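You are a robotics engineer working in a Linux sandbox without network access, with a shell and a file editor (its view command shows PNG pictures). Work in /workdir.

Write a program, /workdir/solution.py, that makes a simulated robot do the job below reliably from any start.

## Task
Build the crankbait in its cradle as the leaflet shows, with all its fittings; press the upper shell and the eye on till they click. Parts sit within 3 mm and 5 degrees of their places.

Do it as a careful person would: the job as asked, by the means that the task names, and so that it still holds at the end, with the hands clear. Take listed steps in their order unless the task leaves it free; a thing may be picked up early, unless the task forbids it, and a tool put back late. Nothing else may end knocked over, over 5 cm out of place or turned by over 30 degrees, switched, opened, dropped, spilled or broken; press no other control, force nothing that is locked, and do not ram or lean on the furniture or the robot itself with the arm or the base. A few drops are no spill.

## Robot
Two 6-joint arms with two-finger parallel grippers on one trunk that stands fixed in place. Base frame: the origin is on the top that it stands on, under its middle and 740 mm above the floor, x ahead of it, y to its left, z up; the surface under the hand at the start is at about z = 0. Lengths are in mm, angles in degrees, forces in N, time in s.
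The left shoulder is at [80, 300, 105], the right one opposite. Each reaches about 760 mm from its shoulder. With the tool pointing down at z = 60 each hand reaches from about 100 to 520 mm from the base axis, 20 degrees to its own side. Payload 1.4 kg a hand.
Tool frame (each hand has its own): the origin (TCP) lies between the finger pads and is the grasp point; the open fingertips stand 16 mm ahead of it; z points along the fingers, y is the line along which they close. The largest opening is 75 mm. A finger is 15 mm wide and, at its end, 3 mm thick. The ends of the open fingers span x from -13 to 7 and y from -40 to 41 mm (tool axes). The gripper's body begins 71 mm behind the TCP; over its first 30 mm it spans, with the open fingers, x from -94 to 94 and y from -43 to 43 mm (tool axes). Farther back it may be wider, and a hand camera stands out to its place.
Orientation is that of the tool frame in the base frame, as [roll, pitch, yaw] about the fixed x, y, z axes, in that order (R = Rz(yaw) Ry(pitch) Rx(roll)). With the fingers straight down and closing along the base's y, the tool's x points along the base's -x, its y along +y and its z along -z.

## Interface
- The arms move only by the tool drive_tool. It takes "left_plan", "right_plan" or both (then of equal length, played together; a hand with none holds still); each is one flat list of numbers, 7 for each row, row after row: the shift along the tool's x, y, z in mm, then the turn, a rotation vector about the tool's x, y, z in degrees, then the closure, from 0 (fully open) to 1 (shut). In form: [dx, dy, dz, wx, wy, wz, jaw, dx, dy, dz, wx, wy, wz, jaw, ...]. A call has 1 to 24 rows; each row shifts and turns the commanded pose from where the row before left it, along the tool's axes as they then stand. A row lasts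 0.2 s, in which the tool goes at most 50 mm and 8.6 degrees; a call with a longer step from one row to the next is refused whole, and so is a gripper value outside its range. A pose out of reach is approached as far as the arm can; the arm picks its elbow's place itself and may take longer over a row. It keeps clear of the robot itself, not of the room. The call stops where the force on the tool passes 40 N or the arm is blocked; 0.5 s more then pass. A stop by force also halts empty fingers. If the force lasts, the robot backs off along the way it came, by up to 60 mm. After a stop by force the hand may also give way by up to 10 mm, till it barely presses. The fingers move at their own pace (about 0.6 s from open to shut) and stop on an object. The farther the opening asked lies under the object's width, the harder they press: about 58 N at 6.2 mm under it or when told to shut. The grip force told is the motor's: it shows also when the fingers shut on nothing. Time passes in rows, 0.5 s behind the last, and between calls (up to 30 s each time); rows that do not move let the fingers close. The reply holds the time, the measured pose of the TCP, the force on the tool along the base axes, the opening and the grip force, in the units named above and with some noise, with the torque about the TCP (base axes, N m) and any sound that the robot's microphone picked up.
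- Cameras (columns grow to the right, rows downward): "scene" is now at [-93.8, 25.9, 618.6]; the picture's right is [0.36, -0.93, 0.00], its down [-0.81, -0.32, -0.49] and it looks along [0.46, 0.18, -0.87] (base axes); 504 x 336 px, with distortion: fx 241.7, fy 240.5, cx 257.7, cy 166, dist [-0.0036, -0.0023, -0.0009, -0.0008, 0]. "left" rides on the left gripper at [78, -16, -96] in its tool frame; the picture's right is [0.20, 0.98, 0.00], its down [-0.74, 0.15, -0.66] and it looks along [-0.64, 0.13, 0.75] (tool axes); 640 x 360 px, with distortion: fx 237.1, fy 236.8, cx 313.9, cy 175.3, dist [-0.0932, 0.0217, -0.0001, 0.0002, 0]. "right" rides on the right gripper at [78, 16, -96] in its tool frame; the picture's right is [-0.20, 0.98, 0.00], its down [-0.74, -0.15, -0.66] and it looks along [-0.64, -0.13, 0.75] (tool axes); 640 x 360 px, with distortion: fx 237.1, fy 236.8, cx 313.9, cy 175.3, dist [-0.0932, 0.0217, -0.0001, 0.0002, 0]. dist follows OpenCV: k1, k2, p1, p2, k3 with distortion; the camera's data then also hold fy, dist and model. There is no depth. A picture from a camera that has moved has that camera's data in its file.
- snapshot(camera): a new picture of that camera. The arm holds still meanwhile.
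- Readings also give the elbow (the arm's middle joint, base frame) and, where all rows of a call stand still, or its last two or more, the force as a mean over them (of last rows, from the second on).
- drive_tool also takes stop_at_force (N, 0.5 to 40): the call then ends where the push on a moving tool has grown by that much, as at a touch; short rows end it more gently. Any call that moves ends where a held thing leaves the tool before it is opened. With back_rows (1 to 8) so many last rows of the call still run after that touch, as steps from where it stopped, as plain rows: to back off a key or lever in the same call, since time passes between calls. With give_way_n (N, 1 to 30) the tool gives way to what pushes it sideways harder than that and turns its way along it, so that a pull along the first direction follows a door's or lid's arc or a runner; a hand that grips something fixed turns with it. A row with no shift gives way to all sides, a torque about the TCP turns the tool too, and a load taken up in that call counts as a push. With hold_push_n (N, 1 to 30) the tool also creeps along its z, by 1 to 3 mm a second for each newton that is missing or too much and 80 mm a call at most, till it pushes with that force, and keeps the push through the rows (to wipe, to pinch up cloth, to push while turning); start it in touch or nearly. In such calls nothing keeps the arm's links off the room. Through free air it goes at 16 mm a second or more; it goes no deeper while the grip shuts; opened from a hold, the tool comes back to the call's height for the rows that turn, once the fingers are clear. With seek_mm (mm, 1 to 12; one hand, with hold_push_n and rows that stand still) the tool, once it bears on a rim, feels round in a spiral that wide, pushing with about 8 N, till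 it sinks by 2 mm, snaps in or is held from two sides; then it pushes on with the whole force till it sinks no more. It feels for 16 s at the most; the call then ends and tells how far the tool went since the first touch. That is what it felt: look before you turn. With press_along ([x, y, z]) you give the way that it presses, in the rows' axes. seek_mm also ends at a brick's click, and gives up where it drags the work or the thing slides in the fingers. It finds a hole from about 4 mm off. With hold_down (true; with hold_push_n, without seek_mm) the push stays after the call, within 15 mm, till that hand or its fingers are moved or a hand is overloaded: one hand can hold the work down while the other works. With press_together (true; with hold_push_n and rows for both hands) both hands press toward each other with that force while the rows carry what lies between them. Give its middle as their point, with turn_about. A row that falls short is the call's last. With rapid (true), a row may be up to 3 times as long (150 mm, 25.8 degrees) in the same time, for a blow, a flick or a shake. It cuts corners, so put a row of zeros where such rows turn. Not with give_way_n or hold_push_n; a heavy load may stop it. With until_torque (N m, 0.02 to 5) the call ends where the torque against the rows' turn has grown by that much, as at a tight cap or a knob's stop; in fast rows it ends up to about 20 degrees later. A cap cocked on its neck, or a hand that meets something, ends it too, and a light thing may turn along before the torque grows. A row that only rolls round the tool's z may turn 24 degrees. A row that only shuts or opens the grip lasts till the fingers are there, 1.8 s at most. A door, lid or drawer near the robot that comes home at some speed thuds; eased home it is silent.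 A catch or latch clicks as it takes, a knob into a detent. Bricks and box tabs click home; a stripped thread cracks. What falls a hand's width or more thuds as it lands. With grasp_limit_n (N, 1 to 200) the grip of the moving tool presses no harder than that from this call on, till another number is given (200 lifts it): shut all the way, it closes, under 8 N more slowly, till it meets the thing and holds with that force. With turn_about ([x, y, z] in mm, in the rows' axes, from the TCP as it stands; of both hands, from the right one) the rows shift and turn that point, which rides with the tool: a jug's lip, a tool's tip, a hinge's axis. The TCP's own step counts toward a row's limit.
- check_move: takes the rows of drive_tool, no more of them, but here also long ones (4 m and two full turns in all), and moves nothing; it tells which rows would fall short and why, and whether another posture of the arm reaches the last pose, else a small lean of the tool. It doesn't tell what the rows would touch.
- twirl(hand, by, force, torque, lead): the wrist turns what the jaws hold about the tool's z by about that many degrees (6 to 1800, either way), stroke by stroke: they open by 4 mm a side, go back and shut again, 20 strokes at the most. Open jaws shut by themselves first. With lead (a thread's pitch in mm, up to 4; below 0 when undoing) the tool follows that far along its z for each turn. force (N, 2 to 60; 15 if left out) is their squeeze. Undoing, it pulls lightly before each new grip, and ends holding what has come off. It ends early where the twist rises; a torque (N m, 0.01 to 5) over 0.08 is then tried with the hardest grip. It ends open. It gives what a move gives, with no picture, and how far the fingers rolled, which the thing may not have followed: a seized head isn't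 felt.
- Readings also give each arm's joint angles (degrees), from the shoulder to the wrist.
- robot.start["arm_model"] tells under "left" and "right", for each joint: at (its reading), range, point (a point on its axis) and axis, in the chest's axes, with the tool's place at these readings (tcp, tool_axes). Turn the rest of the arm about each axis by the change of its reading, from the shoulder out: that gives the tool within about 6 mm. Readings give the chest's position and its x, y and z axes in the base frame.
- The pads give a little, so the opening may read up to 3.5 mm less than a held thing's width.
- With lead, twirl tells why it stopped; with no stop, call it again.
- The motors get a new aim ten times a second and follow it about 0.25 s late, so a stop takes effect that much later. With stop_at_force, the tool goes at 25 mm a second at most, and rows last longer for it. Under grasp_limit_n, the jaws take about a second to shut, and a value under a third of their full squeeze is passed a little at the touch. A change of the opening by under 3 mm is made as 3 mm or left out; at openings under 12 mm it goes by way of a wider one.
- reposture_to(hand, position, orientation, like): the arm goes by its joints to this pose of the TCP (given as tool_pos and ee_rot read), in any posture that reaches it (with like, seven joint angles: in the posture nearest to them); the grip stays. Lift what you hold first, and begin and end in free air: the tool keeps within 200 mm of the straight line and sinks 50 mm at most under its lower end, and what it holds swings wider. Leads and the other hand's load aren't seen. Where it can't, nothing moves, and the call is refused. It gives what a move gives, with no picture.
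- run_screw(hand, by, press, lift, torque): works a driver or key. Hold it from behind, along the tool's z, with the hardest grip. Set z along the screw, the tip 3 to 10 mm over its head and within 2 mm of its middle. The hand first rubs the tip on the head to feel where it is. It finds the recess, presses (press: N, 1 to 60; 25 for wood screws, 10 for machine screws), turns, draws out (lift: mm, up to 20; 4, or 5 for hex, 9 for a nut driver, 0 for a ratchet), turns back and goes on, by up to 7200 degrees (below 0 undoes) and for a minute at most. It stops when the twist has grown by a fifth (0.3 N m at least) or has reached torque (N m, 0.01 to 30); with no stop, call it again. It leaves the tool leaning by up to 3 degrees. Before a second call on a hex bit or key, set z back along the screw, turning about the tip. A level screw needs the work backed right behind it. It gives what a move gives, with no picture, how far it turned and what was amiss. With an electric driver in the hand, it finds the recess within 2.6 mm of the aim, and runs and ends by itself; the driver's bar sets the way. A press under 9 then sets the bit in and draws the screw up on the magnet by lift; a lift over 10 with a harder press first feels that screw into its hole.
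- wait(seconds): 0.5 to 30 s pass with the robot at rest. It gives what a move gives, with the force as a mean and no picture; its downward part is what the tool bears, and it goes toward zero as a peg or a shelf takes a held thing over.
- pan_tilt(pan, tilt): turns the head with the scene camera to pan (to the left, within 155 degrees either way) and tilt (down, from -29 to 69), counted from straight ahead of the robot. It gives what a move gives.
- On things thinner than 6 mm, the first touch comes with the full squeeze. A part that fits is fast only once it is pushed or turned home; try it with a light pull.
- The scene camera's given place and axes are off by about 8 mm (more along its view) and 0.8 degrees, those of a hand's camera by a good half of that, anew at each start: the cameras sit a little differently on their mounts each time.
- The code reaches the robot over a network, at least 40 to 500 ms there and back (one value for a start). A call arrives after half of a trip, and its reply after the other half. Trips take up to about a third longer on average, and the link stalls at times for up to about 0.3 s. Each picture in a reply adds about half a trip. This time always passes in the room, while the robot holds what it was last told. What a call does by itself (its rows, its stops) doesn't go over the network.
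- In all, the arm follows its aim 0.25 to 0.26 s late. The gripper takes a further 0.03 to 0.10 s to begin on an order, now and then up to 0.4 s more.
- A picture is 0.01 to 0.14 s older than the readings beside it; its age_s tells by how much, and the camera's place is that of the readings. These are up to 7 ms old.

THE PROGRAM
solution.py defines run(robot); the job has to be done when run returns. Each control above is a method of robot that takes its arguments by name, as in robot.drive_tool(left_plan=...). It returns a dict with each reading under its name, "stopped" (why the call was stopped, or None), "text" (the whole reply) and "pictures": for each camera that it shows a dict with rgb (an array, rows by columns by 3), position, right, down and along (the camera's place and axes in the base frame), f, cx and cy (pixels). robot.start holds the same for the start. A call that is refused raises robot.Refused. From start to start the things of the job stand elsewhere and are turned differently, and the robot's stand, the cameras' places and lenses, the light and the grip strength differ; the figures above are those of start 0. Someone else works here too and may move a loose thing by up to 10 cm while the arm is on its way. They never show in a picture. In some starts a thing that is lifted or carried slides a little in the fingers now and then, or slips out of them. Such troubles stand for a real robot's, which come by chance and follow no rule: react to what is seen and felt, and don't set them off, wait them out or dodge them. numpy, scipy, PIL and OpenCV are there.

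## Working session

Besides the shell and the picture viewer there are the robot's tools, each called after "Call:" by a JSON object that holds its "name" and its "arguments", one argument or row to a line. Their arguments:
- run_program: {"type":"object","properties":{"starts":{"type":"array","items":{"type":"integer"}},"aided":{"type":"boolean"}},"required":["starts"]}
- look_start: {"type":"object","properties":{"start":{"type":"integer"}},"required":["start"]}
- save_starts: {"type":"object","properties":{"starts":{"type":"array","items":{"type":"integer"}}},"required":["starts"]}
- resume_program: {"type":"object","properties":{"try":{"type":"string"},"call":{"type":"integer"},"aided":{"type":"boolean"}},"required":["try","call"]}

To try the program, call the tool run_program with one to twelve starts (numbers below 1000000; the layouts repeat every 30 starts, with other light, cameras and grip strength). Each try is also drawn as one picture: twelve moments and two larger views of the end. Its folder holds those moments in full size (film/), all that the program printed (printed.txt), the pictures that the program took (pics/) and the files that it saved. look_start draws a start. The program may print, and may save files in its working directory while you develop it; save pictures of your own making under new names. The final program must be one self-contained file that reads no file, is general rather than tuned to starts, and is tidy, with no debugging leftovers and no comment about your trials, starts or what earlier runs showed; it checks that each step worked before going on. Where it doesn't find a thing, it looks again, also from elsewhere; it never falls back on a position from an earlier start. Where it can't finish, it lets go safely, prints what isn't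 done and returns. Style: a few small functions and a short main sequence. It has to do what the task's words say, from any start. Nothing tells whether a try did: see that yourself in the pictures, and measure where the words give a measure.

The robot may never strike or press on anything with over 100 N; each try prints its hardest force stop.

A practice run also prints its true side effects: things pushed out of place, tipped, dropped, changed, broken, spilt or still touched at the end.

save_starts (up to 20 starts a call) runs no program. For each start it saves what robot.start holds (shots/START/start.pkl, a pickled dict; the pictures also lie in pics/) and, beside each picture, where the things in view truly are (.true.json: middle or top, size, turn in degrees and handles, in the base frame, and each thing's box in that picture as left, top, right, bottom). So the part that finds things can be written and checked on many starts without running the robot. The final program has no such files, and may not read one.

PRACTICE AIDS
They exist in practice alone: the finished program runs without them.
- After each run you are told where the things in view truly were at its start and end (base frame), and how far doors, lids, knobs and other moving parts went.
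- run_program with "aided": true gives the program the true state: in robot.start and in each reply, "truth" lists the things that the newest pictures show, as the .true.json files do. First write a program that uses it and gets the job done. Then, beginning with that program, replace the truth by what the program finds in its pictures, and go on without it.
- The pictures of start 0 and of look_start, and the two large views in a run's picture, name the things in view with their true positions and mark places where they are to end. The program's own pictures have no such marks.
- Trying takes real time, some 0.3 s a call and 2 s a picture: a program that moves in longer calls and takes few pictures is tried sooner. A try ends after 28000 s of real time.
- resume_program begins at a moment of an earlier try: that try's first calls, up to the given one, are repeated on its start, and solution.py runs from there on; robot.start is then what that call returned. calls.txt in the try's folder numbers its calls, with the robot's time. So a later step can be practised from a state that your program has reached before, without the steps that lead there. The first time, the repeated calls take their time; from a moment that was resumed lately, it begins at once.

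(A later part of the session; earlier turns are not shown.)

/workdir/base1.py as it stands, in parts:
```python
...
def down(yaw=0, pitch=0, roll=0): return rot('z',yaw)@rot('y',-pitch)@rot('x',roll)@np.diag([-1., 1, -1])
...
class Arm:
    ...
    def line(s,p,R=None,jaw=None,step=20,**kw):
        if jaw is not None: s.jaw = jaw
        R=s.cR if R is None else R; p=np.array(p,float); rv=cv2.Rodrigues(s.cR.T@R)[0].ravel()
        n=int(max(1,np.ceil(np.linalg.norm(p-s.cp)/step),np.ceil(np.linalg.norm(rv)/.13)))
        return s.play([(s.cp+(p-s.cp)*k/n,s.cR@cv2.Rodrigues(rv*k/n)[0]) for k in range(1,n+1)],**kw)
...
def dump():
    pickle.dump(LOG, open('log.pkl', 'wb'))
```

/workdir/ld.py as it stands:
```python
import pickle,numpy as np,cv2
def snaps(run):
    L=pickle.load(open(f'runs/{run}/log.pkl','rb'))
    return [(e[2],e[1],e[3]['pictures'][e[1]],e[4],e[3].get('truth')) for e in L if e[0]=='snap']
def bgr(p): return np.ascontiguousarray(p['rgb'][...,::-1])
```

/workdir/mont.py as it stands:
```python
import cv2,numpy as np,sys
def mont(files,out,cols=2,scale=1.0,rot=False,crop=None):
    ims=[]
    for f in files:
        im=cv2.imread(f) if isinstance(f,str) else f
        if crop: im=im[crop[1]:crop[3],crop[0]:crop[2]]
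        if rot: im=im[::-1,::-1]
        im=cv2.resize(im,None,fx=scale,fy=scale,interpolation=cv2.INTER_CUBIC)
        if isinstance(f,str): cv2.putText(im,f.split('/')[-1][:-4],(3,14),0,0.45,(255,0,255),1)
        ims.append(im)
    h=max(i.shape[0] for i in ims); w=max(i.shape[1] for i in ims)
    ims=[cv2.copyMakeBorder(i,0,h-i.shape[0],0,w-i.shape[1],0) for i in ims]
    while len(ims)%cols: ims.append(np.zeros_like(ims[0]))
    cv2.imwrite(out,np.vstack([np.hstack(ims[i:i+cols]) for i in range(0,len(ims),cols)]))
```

View /workdir/v/a.png

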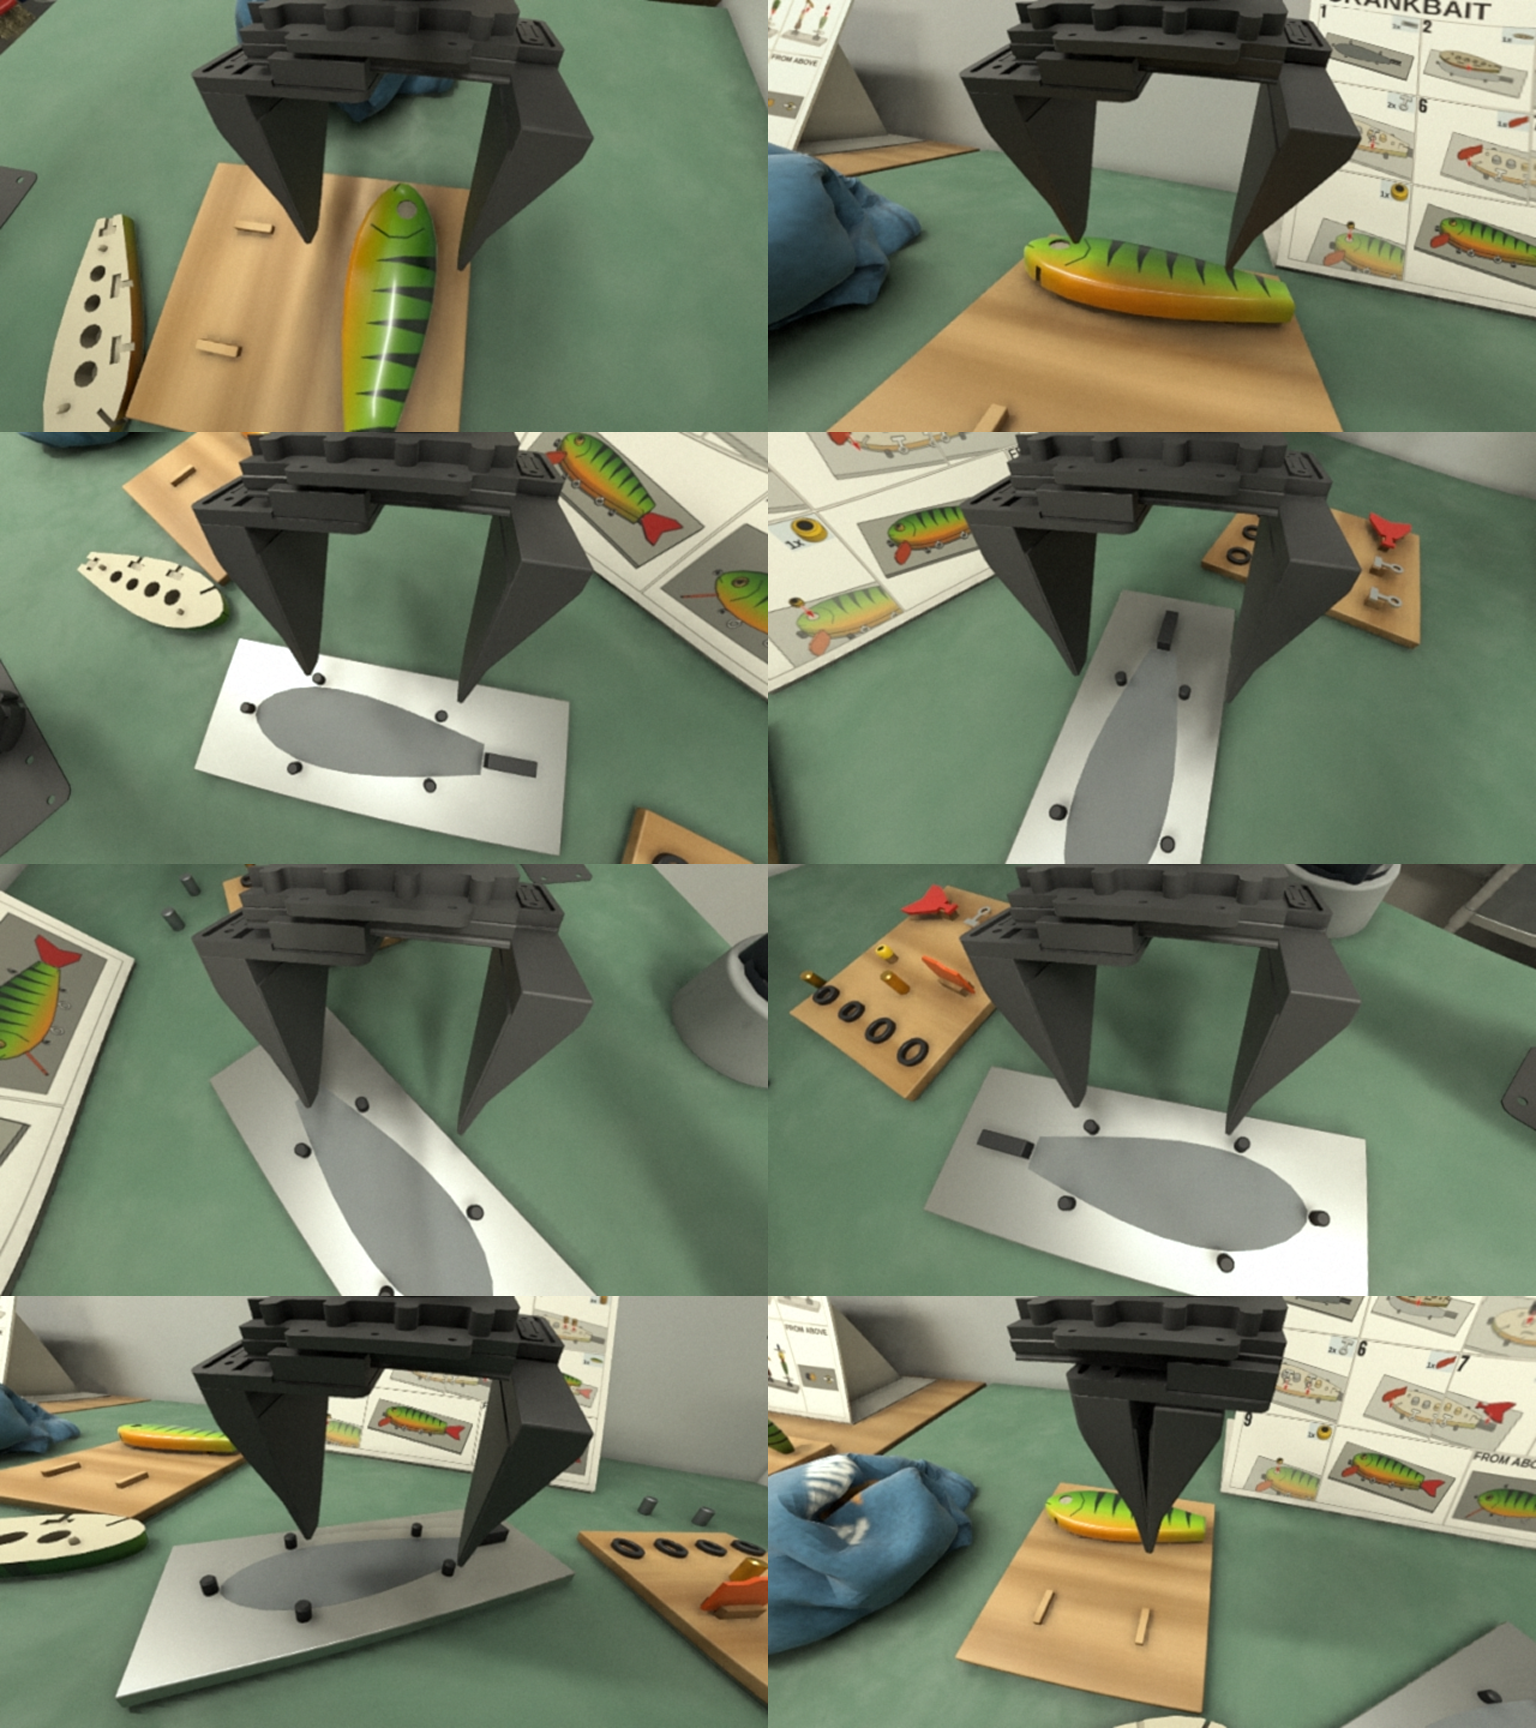

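View /workdir/v/b.png

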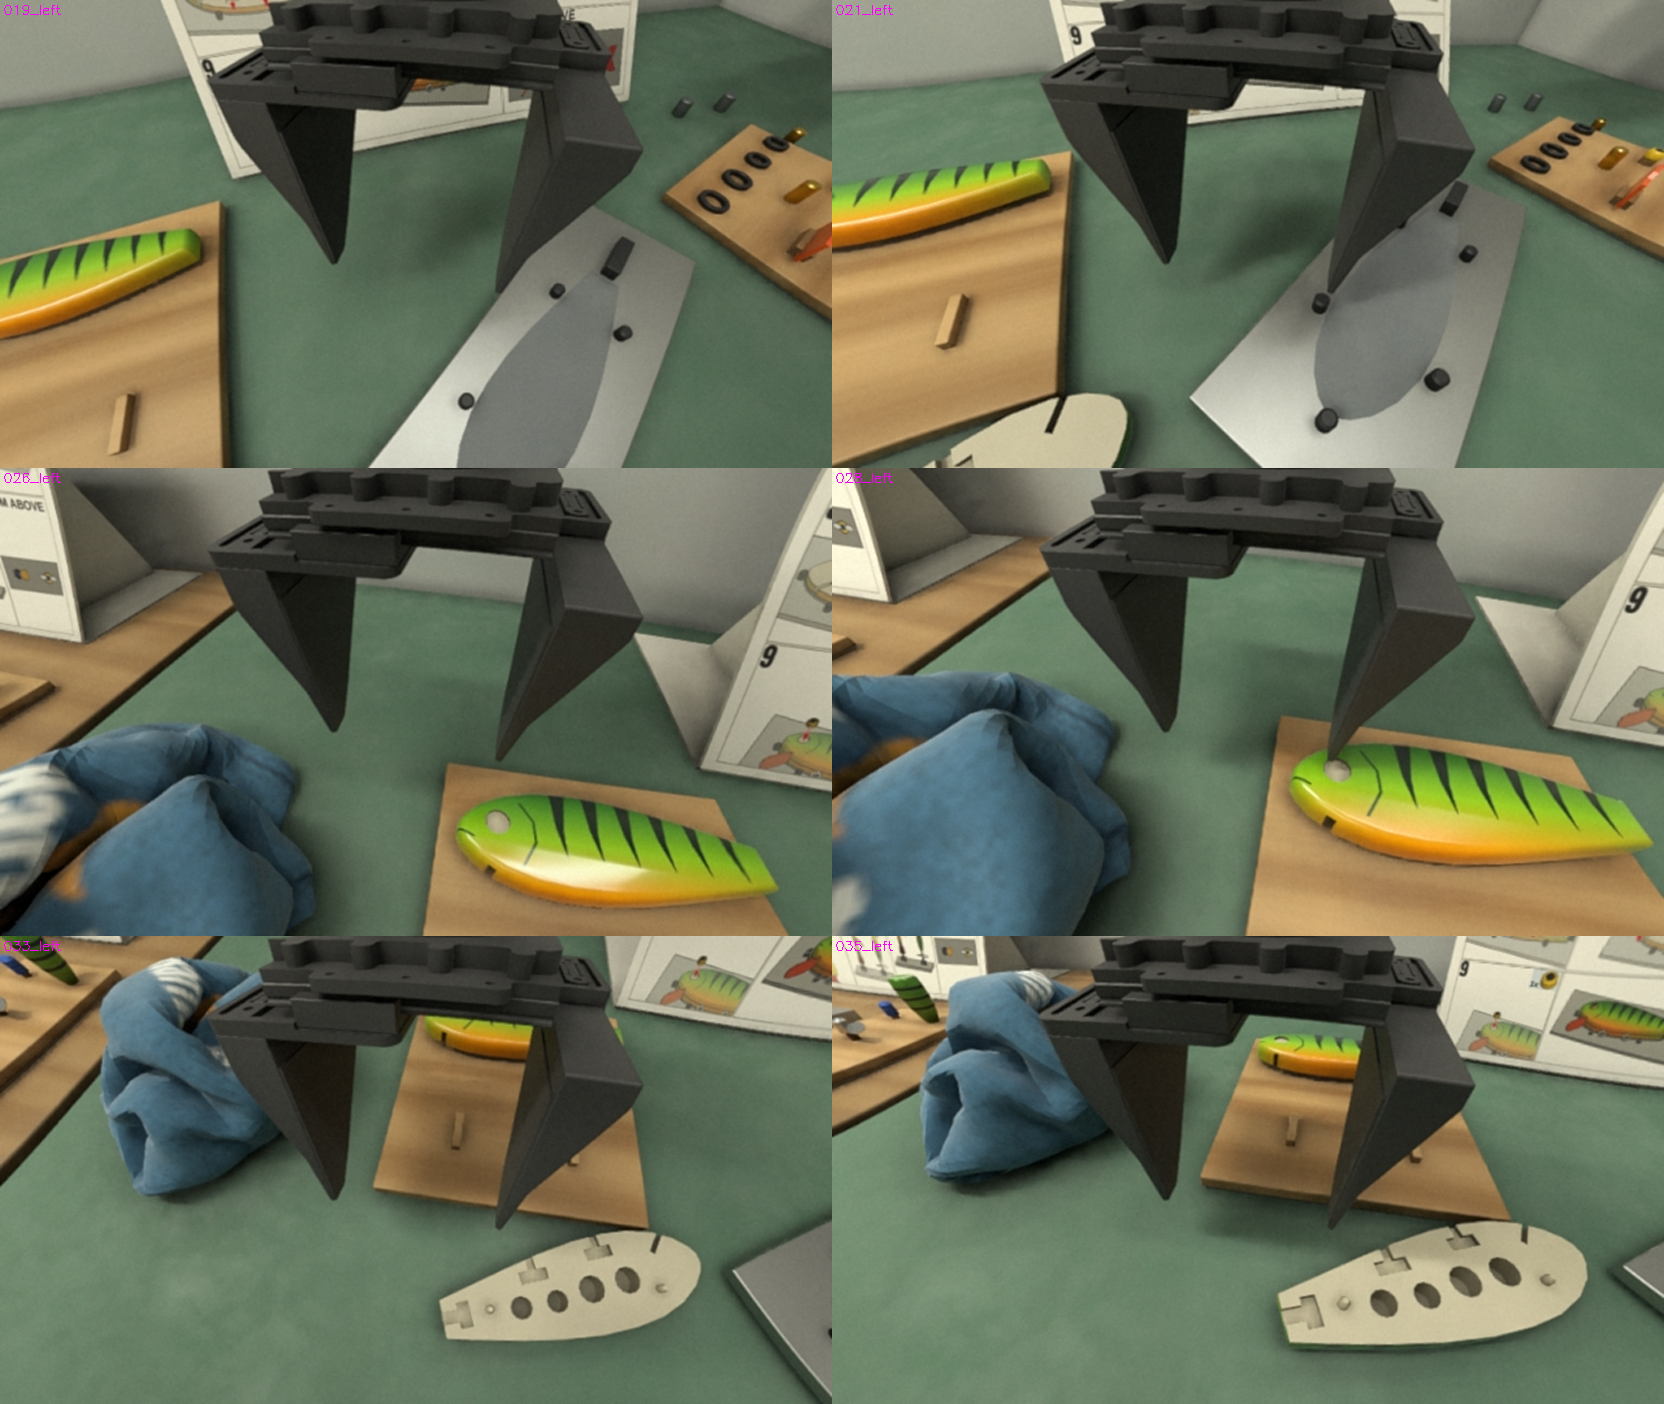

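```bash
cd /workdir; cat >> ld.py <<'E'
def proj(p,X):
    X=np.atleast_2d(X).astype(float); R=np.array([p['right'],p['down'],p['along']])
    K=np.array([[p['f'],0,p['cx']],[0,p['fy'],p['cy']],[0,0,1]])
    return cv2.projectPoints((X-p['position'])@R.T,np.zeros(3),np.zeros(3),K,np.array(p['dist']))[0][:,0]
E
python3 -c "
from ld import *; from mont import *
S=snaps('006_start9')
C={'hook hanger':[228,-161,23],'diving lip':[298,-155,26],'tail fin':[264,-272,23],'lure eye':[330,-246,22]}
def crop(s):
    return cv2.getRectSubPix(bgr(s[2]),(130,100),tuple(proj(s[2],C[s[0]])[0]))
mont([crop(s) for s in S[19:23]+S[27:]],'v/b.png',4,3,True)
"
```

```text
(no output)
```

View /workdir/v/b.png

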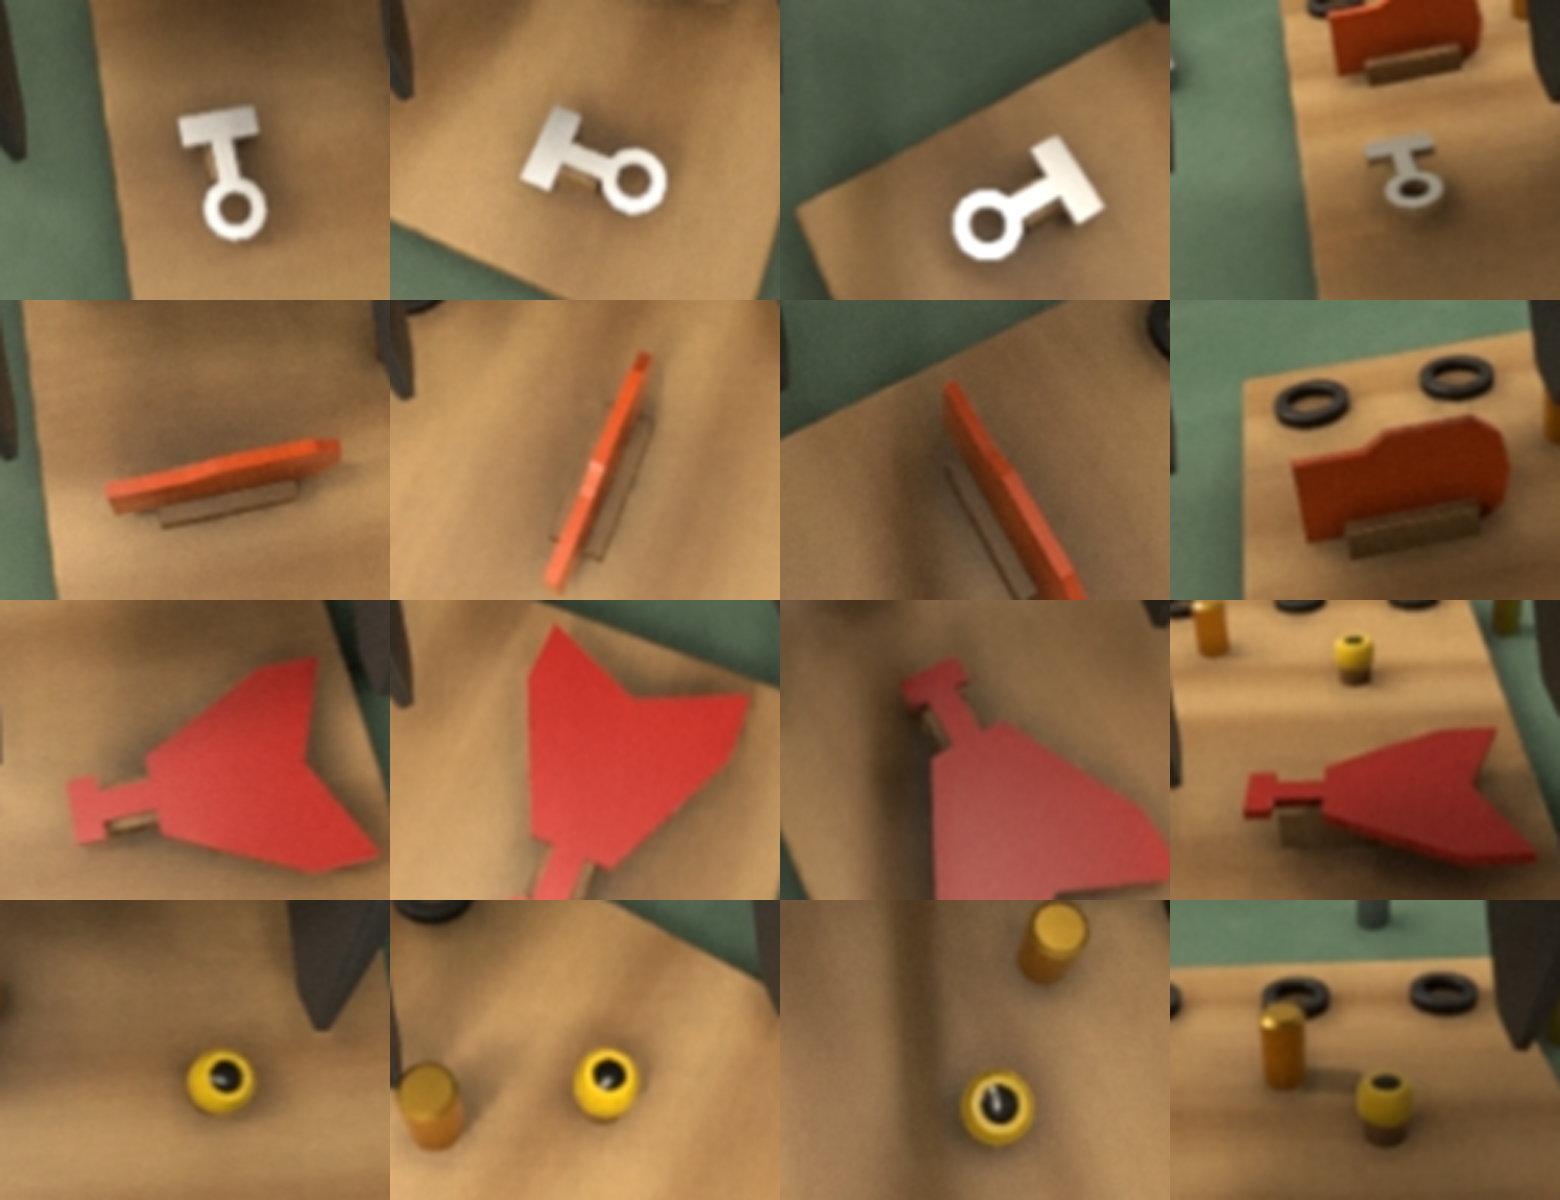

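```bash
cd /workdir
cat > geo.py <<'E'
import numpy as np, cv2
from scipy.spatial.transform import Rotation as Rot
def pose(R=np.eye(3), p=(0,0,0)):
    T=np.eye(4); T[:3,:3]=R; T[:3,3]=p; return T
def rz(d): return Rot.from_euler('z',d,degrees=True).as_matrix()
def flat(x,y,z,yaw): return pose(rz(yaw),(x,y,z))
def inv(T): return pose(T[:3,:3].T,-T[:3,:3].T@T[:3,3])
def app(T,X): return np.asarray(X,float)@T[:3,:3].T+T[:3,3]
def exp6(v): return pose(cv2.Rodrigues(np.radians(np.asarray(v[3:],float)))[0],v[:3])
def log6(T): return np.r_[T[:3,3],np.degrees(cv2.Rodrigues(T[:3,:3])[0].ravel())]
class Pic:
    def __init__(s,p):
        s.rgb=p['rgb']; s.im=p['rgb'].astype(np.float32); s.f=np.array([p['f'],p['fy']]); s.c=np.array([p['cx'],p['cy']]); s.d=np.array(p['dist'])
        u,_,vt=np.linalg.svd(np.array([p['right'],p['down'],p['along']]).T); s.T=pose(u@vt,p['position'])
    def px(s,X):
        x,y=X[...,0]/X[...,2],X[...,1]/X[...,2]; r=x*x+y*y; k1,k2,p1,p2,_=s.d; g=1+k1*r+k2*r*r
        return np.stack([x*g+2*p1*x*y+p2*(r+2*x*x),y*g+p1*(r+2*y*y)+2*p2*x*y],-1)*s.f+s.c
    def ray(s,uv):
        K=np.array([[s.f[0],0,s.c[0]],[0,s.f[1],s.c[1]],[0,0,1]])
        u=cv2.undistortPointsIter(np.asarray(uv,float).reshape(-1,1,2),K,s.d,None,None,(3,30,1e-8))[:,0]
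        return np.c_[u,np.ones(len(u))]
    def at(s,uv,im=None):
        return cv2.remap(s.im if im is None else im,uv[...,0].astype(np.float32),uv[...,1].astype(np.float32),cv2.INTER_CUBIC)
    def rect(s,Tco,x0,x1,y0,y1,res,z=0):
        x,y=np.meshgrid(np.arange(x0,x1,res),np.arange(y1,y0,-res))
        return s.at(s.px(app(Tco,np.stack([x,y,0*x+z],-1))))
def grid(im,x0,x1,y0,y1,res,step=10):
    im=np.ascontiguousarray(np.clip(im,0,255).astype(np.uint8)[...,::-1])
    for x in np.arange(np.ceil(x0/step)*step,x1,step):
        cv2.putText(im,'%d'%x,(int((x-x0)/res)-8,12),0,.4,(255,0,255),1)
        for y in np.arange(np.ceil(y0/step)*step,y1,step): cv2.circle(im,(int(round((x-x0)/res)),int(round((y1-y)/res))),1,(255,0,255),-1)
    for y in np.arange(np.ceil(y0/step)*step,y1,step): cv2.putText(im,'%d'%y,(0,int((y1-y)/res)+4),0,.4,(255,0,255),1)
    return im
E
cat > m1.py <<'E'
from geo import *; from ld import *
from scipy.optimize import least_squares
import pickle
S=snaps('006_start9')[:8]
P=[Pic(s[2]) for s in S]
# pocket centres by blob detection, for a first bundle adjustment
obs=[]
for p in P:
    T=inv(p.T)@flat(236,297,14,113)
    im=p.rect(T,-110,110,-55,55,.25); g=cv2.GaussianBlur(im[...,0],(0,0),1)
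    m=(g>0.72*np.percentile(g[(im[...,0]>.9*im[...,1])&(im[...,2]>.72*im[...,0])&(im[...,0]>90)],50)).astype(np.uint8)
    cs,h=cv2.findContours(m,cv2.RETR_CCOMP,cv2.CHAIN_APPROX_NONE); o=[]
    for c,hh in zip(cs,h[0]):
        if hh[3]>=0 and 1400<cv2.contourArea(c)<5000:
            (x,y),(a,b),_=cv2.fitEllipse(c)
            if a/b>.8: o.append((-110+x*.25,55-y*.25,a*.25,b*.25))
    print(np.round(sorted(o),1).tolist())
p=P[0]; T=inv(p.T)@flat(236,297,14,113)
cv2.imwrite('v/a.png',grid(p.rect(T,-100,100,-45,45,.125),-100,100,-45,45,.125))
E
python3 m1.py
```

```text
[[-22.7, 4.6, 14.6, 14.7], [-0.4, 4.3, 14.8, 14.9], [21.1, 5.9, 12.1, 12.2], [42.0, 4.7, 12.0, 12.3]]
[[-23.9, -1.3, 14.6, 14.8], [-1.4, -1.9, 14.7, 14.7], [20.3, -0.6, 11.9, 12.1], [41.3, -2.1, 12.1, 12.2]]
[[-25.0, 8.9, 14.2, 14.4], [-3.0, 8.6, 14.6, 14.7], [18.1, 10.3, 11.8, 12.0], [38.4, 9.0, 12.3, 12.4]]
[[-27.3, -4.8, 14.4, 14.9], [-5.1, -5.5, 14.4, 14.6], [16.4, -4.1, 11.6, 11.8], [37.2, -5.7, 11.6, 11.9]]
[[-29.1, 10.5, 14.1, 14.3], [-7.7, 10.3, 14.4, 14.6], [12.9, 11.9, 11.7, 12.0], [32.7, 10.8, 12.0, 12.2]]
[[-24.4, 0.9, 14.5, 14.6], [-2.2, 0.3, 14.5, 14.9], [19.3, 1.8, 11.8, 12.1], [40.2, 0.3, 11.8, 12.3]]
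[[-20.3, 4.3, 13.6, 14.3], [0.9, 3.8, 13.7, 14.2], [21.5, 5.4, 11.1, 11.5], [41.4, 4.1, 11.3, 11.4]]
[[-21.6, 4.3, 14.0, 14.7], [-0.3, 3.6, 14.5, 15.2], [20.3, 4.5, 11.4, 12.1], [40.8, 2.9, 10.9, 11.6]]
```

View /workdir/v/a.png

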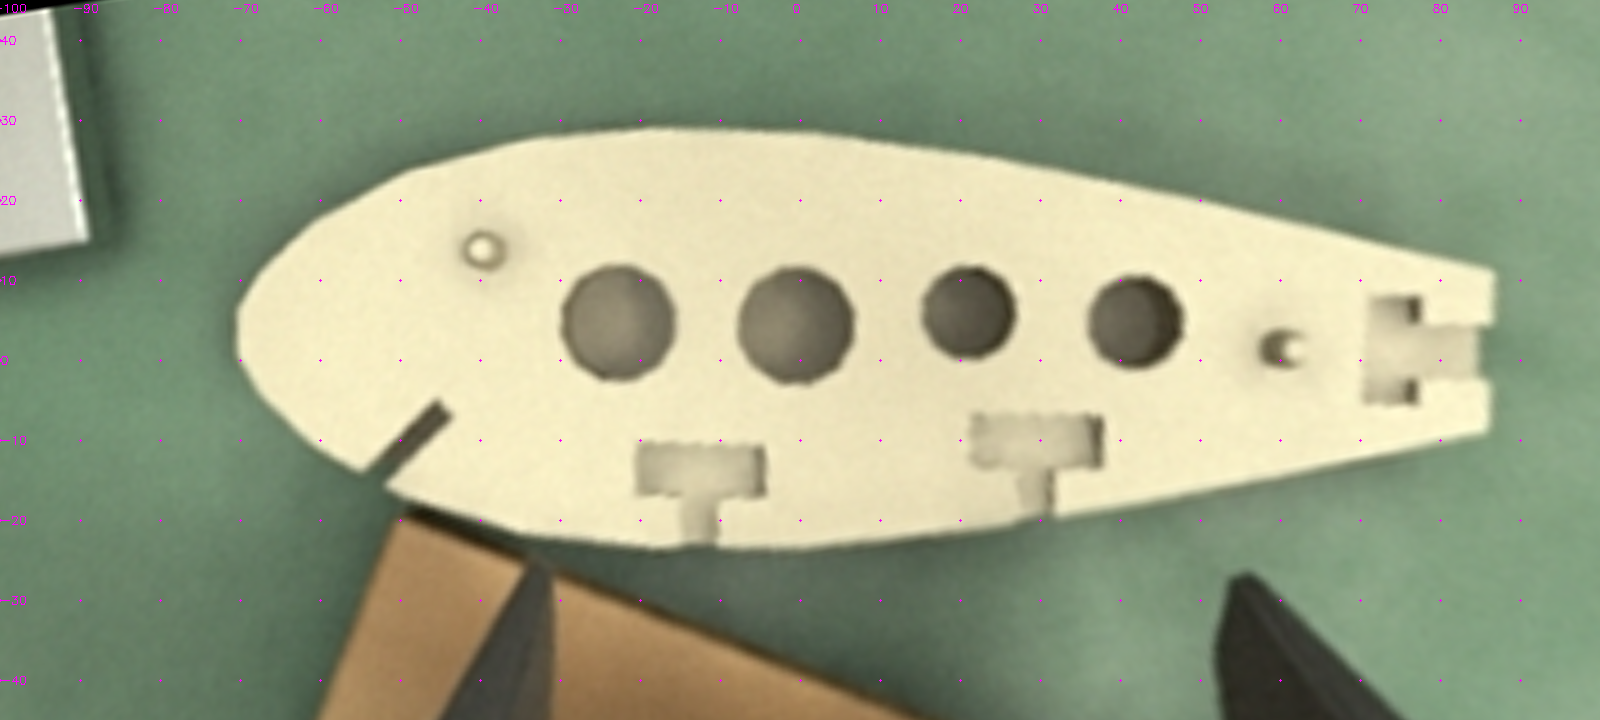

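```bash
cd /workdir; cat > ba.py <<'E'
from geo import *; from ld import *
from scipy.optimize import least_squares
from scipy.ndimage import gaussian_filter1d
def seg(pts,z,step=1.5,closed=False,gap=0.8):
    pts=np.array(pts,float); 
    if pts.shape[1]==2: pts=np.c_[pts,np.full(len(pts),z)]
    if closed: pts=np.vstack([pts,pts[:1]])
    return [(a,b) for a,b in zip(pts,pts[1:])]
def circ(x,y,r,z,n=16): 
    a=np.arange(n)*2*np.pi/n; return seg(np.c_[x+r*np.cos(a),y+r*np.sin(a)]/1,z,closed=True)
def sample(segs,counts):
    X=[];D=[]
    for (a,b),n in zip(segs,counts):
        for t in (np.arange(n)+.5)/n: X.append(a+(b-a)*t); D.append((b-a)/np.linalg.norm(b-a))
    return np.array(X),np.array(D)
def imgn(p,T,X,D):
    u=p.px(app(T,X)); t=p.px(app(T,X+.2*D))-u; t/=np.linalg.norm(t,axis=1)[:,None]
    return u,np.c_[-t[:,1],t[:,0]]
GAM=2.2
def measure(p,u,n,L,w=None,thr=8):
    if not hasattr(p,'lin'): p.lin=(p.im/255)**GAM
    s=np.arange(-L-3,L+3.01,.25); t=np.c_[n[:,1],-n[:,0]]
    pr=sum(p.at(u[:,None]+s[None,:,None]*n[:,None]+k*t[:,None],p.lin) for k in(-.6,0,.6))/3
    g=gaussian_filter1d(np.maximum(pr,0)**(1/2.2)*255,2,axis=1,order=1)*4
    m=np.linalg.norm(g,axis=2) if w is None else np.einsum('ijk,ik->ij',g,np.broadcast_to(w,(len(u),3)))
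    sc=m*np.exp(-.5*(s/L)**2); sc[:,np.abs(s)>L]=-1; k=sc.argmax(1); i=np.arange(len(u))
    gl=gaussian_filter1d(pr,2,axis=1,order=1); d=gl[i,k]; ml=np.maximum(np.einsum('ijk,ik->ij',gl,d),0)
    c=s[k]
    for _ in range(4):
        W=ml*np.exp(-.5*((s-c[:,None])/1.0)**2); c=(W*s).sum(1)/(W.sum(1)+1e-12)
    ok=(m[i,k]>thr)&(u>4).all(1)&(u<np.array(p.im.shape[1::-1])-5).all(1)
    return c,ok
def coarse(p,T,X,D,w,R=25,yaws=(0,)):
    g=cv2.GaussianBlur(p.im,(0,0),1.5); gx,gy=cv2.Sobel(g,-1,1,0)/8,cv2.Sobel(g,-1,0,1)/8; best=None
    for y in yaws:
        Ty=T@flat(0,0,0,y); u,n=imgn(p,Ty,X,D); d=np.stack(np.meshgrid(np.arange(-R,R+1),np.arange(-R,R+1)),-1).reshape(-1,2)
        U=u[None]+d[:,None]; G=p.at(U,gx)*n[None,:,:1]+p.at(U,gy)*n[None,:,1:]
        m=np.linalg.norm(G,axis=2) if w is None else (G*w).sum(2)
        sc=np.tanh(m/12).mean(1); k=sc.argmax()
        if best is None or sc[k]>best[0]: best=(sc[k],Ty,u+d[k],u)
    _,Ty,ut,u=best; a,b=p.ray(u.mean(0))[0],p.ray(ut.mean(0))[0]; ax=np.cross(a,b)/np.linalg.norm(a)/np.linalg.norm(b)
    return pose(cv2.Rodrigues(ax)[0])@Ty
def bundle(P,Ts,build,par,sig,step=1.5,w=None,Ls=(5,3,2,1.5,1.5),vis=None,psig=None,fitfrom=1):
    par=np.array(par,float); sig=np.array(sig,float); par0=par.copy(); Ts=list(Ts)
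    counts=[max(1,int(np.linalg.norm(b-a)/step)) for a,b in build(par)]
    psig=np.array([30,30,30,10,10,10.]) if psig is None else np.array(psig,float); T0=list(Ts)
    for it,L in enumerate(Ls):
        X,D=sample(build(par),counts); M=[]
        for k,(p,T) in enumerate(zip(P,Ts)):
            u,n=imgn(p,T,X,D); c,ok=measure(p,u,n,L,w(X,D) if callable(w) else w)
            if vis: ok&=vis(p,T,X,D,u)
            M.append((u+c[:,None]*n,n,ok))
        free=(sig>0)&(it>=fitfrom)
        def f(v):
            q=par.copy(); q[free]=v[6*len(P):]; X,_=sample(build(q),counts) if free.any() else (X0,0); r=[]
            for k,(p,T,(m,n,ok)) in enumerate(zip(P,Ts,M)):
                Tk=T@exp6(v[6*k:6*k+6]); r.append(((p.px(app(Tk,X[ok]))-m[ok])*n[ok]).sum(1)); 
            for k in range(len(P)): r.append(.3*log6(inv(T0[k])@Ts[k]@exp6(v[6*k:6*k+6]))/psig)
            return np.concatenate(r+[.3*(q-par0)[free]/sig[free]])
        X0=X
        o=least_squares(f,np.r_[np.zeros(6*len(P)),par[free]],loss='cauchy',f_scale=max(.25,L/5),max_nfev=15,x_scale=1.)
        par[free]=o.x[6*len(P):]; Ts=[T@exp6(o.x[6*k:6*k+6]) for k,T in enumerate(Ts)]
    print('median res',np.median(np.abs(o.fun)).round(3),'n',len(o.fun))
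    return Ts,par
def mean_rect(P,Ts,box,res,z=0):
    return np.median([p.rect(T,*box,res,z) for p,T in zip(P,Ts)],0)
def overlay(im,segs,box,res):
    for a,b in segs:
        cv2.line(im,*[(int((q[0]-box[0])/res*16),int((box[3]-q[1])/res*16)) for q in(a,b)],(0,0,255),1,cv2.LINE_AA,4)
    return im
def nofinger(p,T,X,D,u):
    if not hasattr(p,'dark'):
        m=(p.im.max(2)<105)&(np.ptp(p.im,axis=2)<22); m=cv2.morphologyEx(m.astype(np.uint8),cv2.MORPH_OPEN,np.ones((3,3),np.uint8))
        n,l=cv2.connectedComponents(m); keep=np.unique(l[300:340,200:450]); p.dark=cv2.dilate(np.isin(l,keep[keep>0]).astype(np.uint8),np.ones((7,7),np.uint8)).astype(np.float32)
    return p.at(u[None],p.dark)[0]<.3
E
cat > m2.py <<'E'
from ba import *
S=snaps('006_start9')[:8]; P=[Pic(s[2]) for s in S]
xs=[-80,-77,-70,-58,-43,-26,-8,14,36,58,80]; hs=[2.5,8.5,15.5,22,26,27,26.6,23.6,19.5,15,10]
par=list(hs)+xs[1:-1]+[-31,2,7.6,-8.5,2,7.6,13.5,4,6.2,34.7,3,6.2]+[-20,-16.5,22,-11.5,8.6,3.5,2.7]+[66.5,73.5,7.2,3.6]+[-52.5,-8.5,45,1.7]+[0]
def build(q):
    h=q[:11]; x=np.r_[-80,q[11:20],80]; c=q[20:32].reshape(4,3); hx1,hy1,hx2,hy2,a,b,nk=q[32:39]; t0,t1,tw,tn=q[39:43]; lx,ly,la,lw=q[43:47]
    s=[]
    s+=seg(np.c_[x,h],0); s+=seg([(-80,-h[0]),(-80,h[0])],0); s+=seg(np.c_[x,-h][::-1],0)
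    s+=seg([(80,h[-1]-.5),(80,tn+.5)],0)+seg([(80,-tn-.5),(80,-h[-1]+.5)],0)
    for cx,cy,r in c: s+=circ(cx,cy,r/np.cos(np.pi/16),0)
    for hx,hy in((hx1,hy1),(hx2,hy2)):
        s+=seg([(hx+nk,hy-b-5),(hx+nk,hy-b),(hx+a,hy-b),(hx+a,hy+b),(hx-a,hy+b),(hx-a,hy-b),(hx-nk,hy-b),(hx-nk,hy-b-5)],0)
    s+=seg([(79,tn),(t1,tn),(t1,tw),(t0,tw),(t0,-tw),(t1,-tw),(t1,-tn),(79,-tn)],0)
    d=np.array([np.cos(np.radians(la)),np.sin(np.radians(la))]); n=np.array([-d[1],d[0]]); e=np.array([lx,ly])
    s+=seg([e-11*d-lw*n,e-lw*n,e+lw*n,e-11*d+lw*n],0)
    return s
counts=[max(1,int(np.linalg.norm(b-a)/2)) for a,b in build(np.array(par,float))]
X,D=sample(build(np.array(par,float)),counts)
p=P[0]; u,n=imgn(p,inv(p.T)@flat(236,297,14,113),X,D)
w=np.array([1,1,1.])/1.7
Ts=[coarse(p,inv(p.T)@flat(236,297,14,113),X,D,w,yaws=(-3,0,3)) for p in P]
Ts,q=bundle(P,Ts,build,par,[2]*47+[0],w=w,vis=nofinger,Ls=(6,4,3,2,1.5,1.5),fitfrom=2)
np.set_printoptions(precision=2,suppress=True,linewidth=150)
print(q[:11],q[11:20],q[20:32],q[32:39],q[39:43],q[43:47],sep='\n')
for p,T in zip(P,Ts): print(log6(inv(flat(236,297,14,113))@p.T@T))
box=(-85,85,-32,32)
im=grid(mean_rect(P,Ts,box,.1),*box,.1)
cv2.imwrite('v/a.png',np.vstack([im,overlay(im.copy(),build(q),box,.1)]))
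pickle.dump((Ts,q),open('lower.pkl','wb'))
E
time python3 m2.py
```

```text
median res 0.066 n 2737
[ 2.94  7.99 14.4  20.94 25.45 26.96 26.5  23.62 19.54 15.15 10.02]
[-76.96 -70.09 -58.13 -42.16 -25.62  -5.24  17.02  38.42  58.14]
[-30.17   1.96   7.6   -7.19   1.98   7.61  14.81   3.99   6.13  35.83   2.99   6.12]
[-19.19 -16.93  23.86 -12.4    8.53   3.55   2.58]
[69.26 71.48  6.99  3.56]
[-52.53  -9.3   45.32   1.77]
[ 6.96  2.42 -4.16  1.7  -2.29 -0.92]
[ 5.67 -4.39 -2.99  1.02 -2.91 -1.35]
[ 4.59  7.02 -7.06  2.11 -1.82 -0.7 ]
[ 1.33 -8.01 -3.18 -0.6  -2.99 -1.23]
[  0.85   9.61 -11.18   2.39  -1.45  -0.48]
[ 7.11 -3.63 -5.57  1.08 -2.62 -0.52]
[ 5.97 -0.79 -8.62  1.91 -2.33 -0.3 ]
[ 7.73 -5.34 -7.53  1.25 -2.51  0.12]
real	0m49.291s
user	0m52.342s
sys	0m1.616s
```

View /workdir/v/a.png

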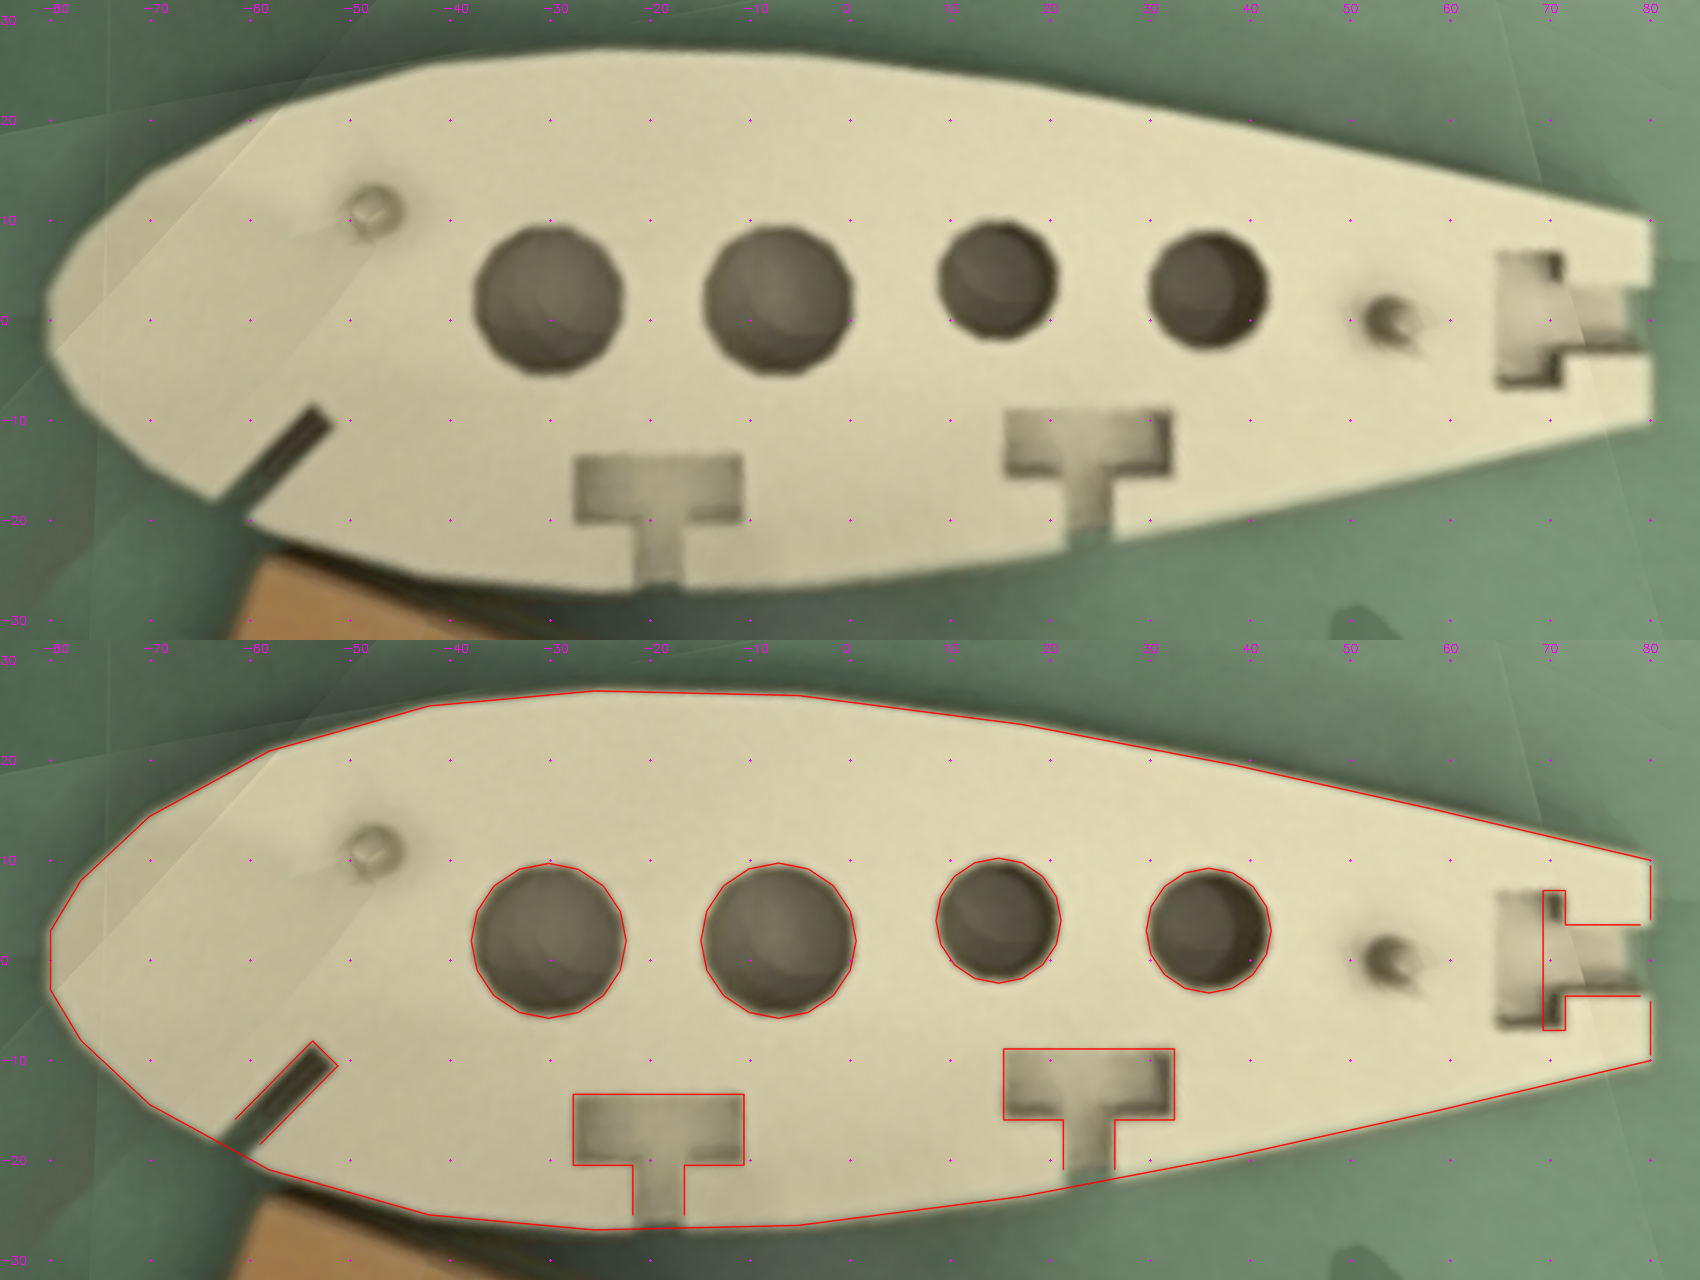

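```bash
cd /workdir
cat > m3.py <<'E'
from ba import *
from mont import mont
S=snaps('006_start9'); 
p=Pic(S[10][2]); T=inv(p.T)@flat(290,66,12,-57); box=(-140,140,-65,65)
a=grid(p.rect(T,*box,.2),*box,.2)
ims=[]
for k,c,z,box in((19,(228,-161),24.5,(-20,20,-20,20)),(31,(264,-272),25,(-40,40,-30,30))):
    p=Pic(S[k][2]); T=inv(p.T)@flat(*c,z,-73); ims.append(grid(p.rect(T,*box,.15),*box,.15,5))
p=Pic(S[30][2]); T=inv(p.T)@flat(298,-155,26,-73)@pose(Rot.from_euler('x',90,degrees=True).as_matrix()); box=(-35,35,-25,30); ims.append(grid(p.rect(T,*box,.15),*box,.15,5))
mont(ims,'v/b.png',3)
b=cv2.imread('v/b.png'); mont([a,b],'v/a.png',1)
E
python3 m3.py
```

```text
(no output)
```

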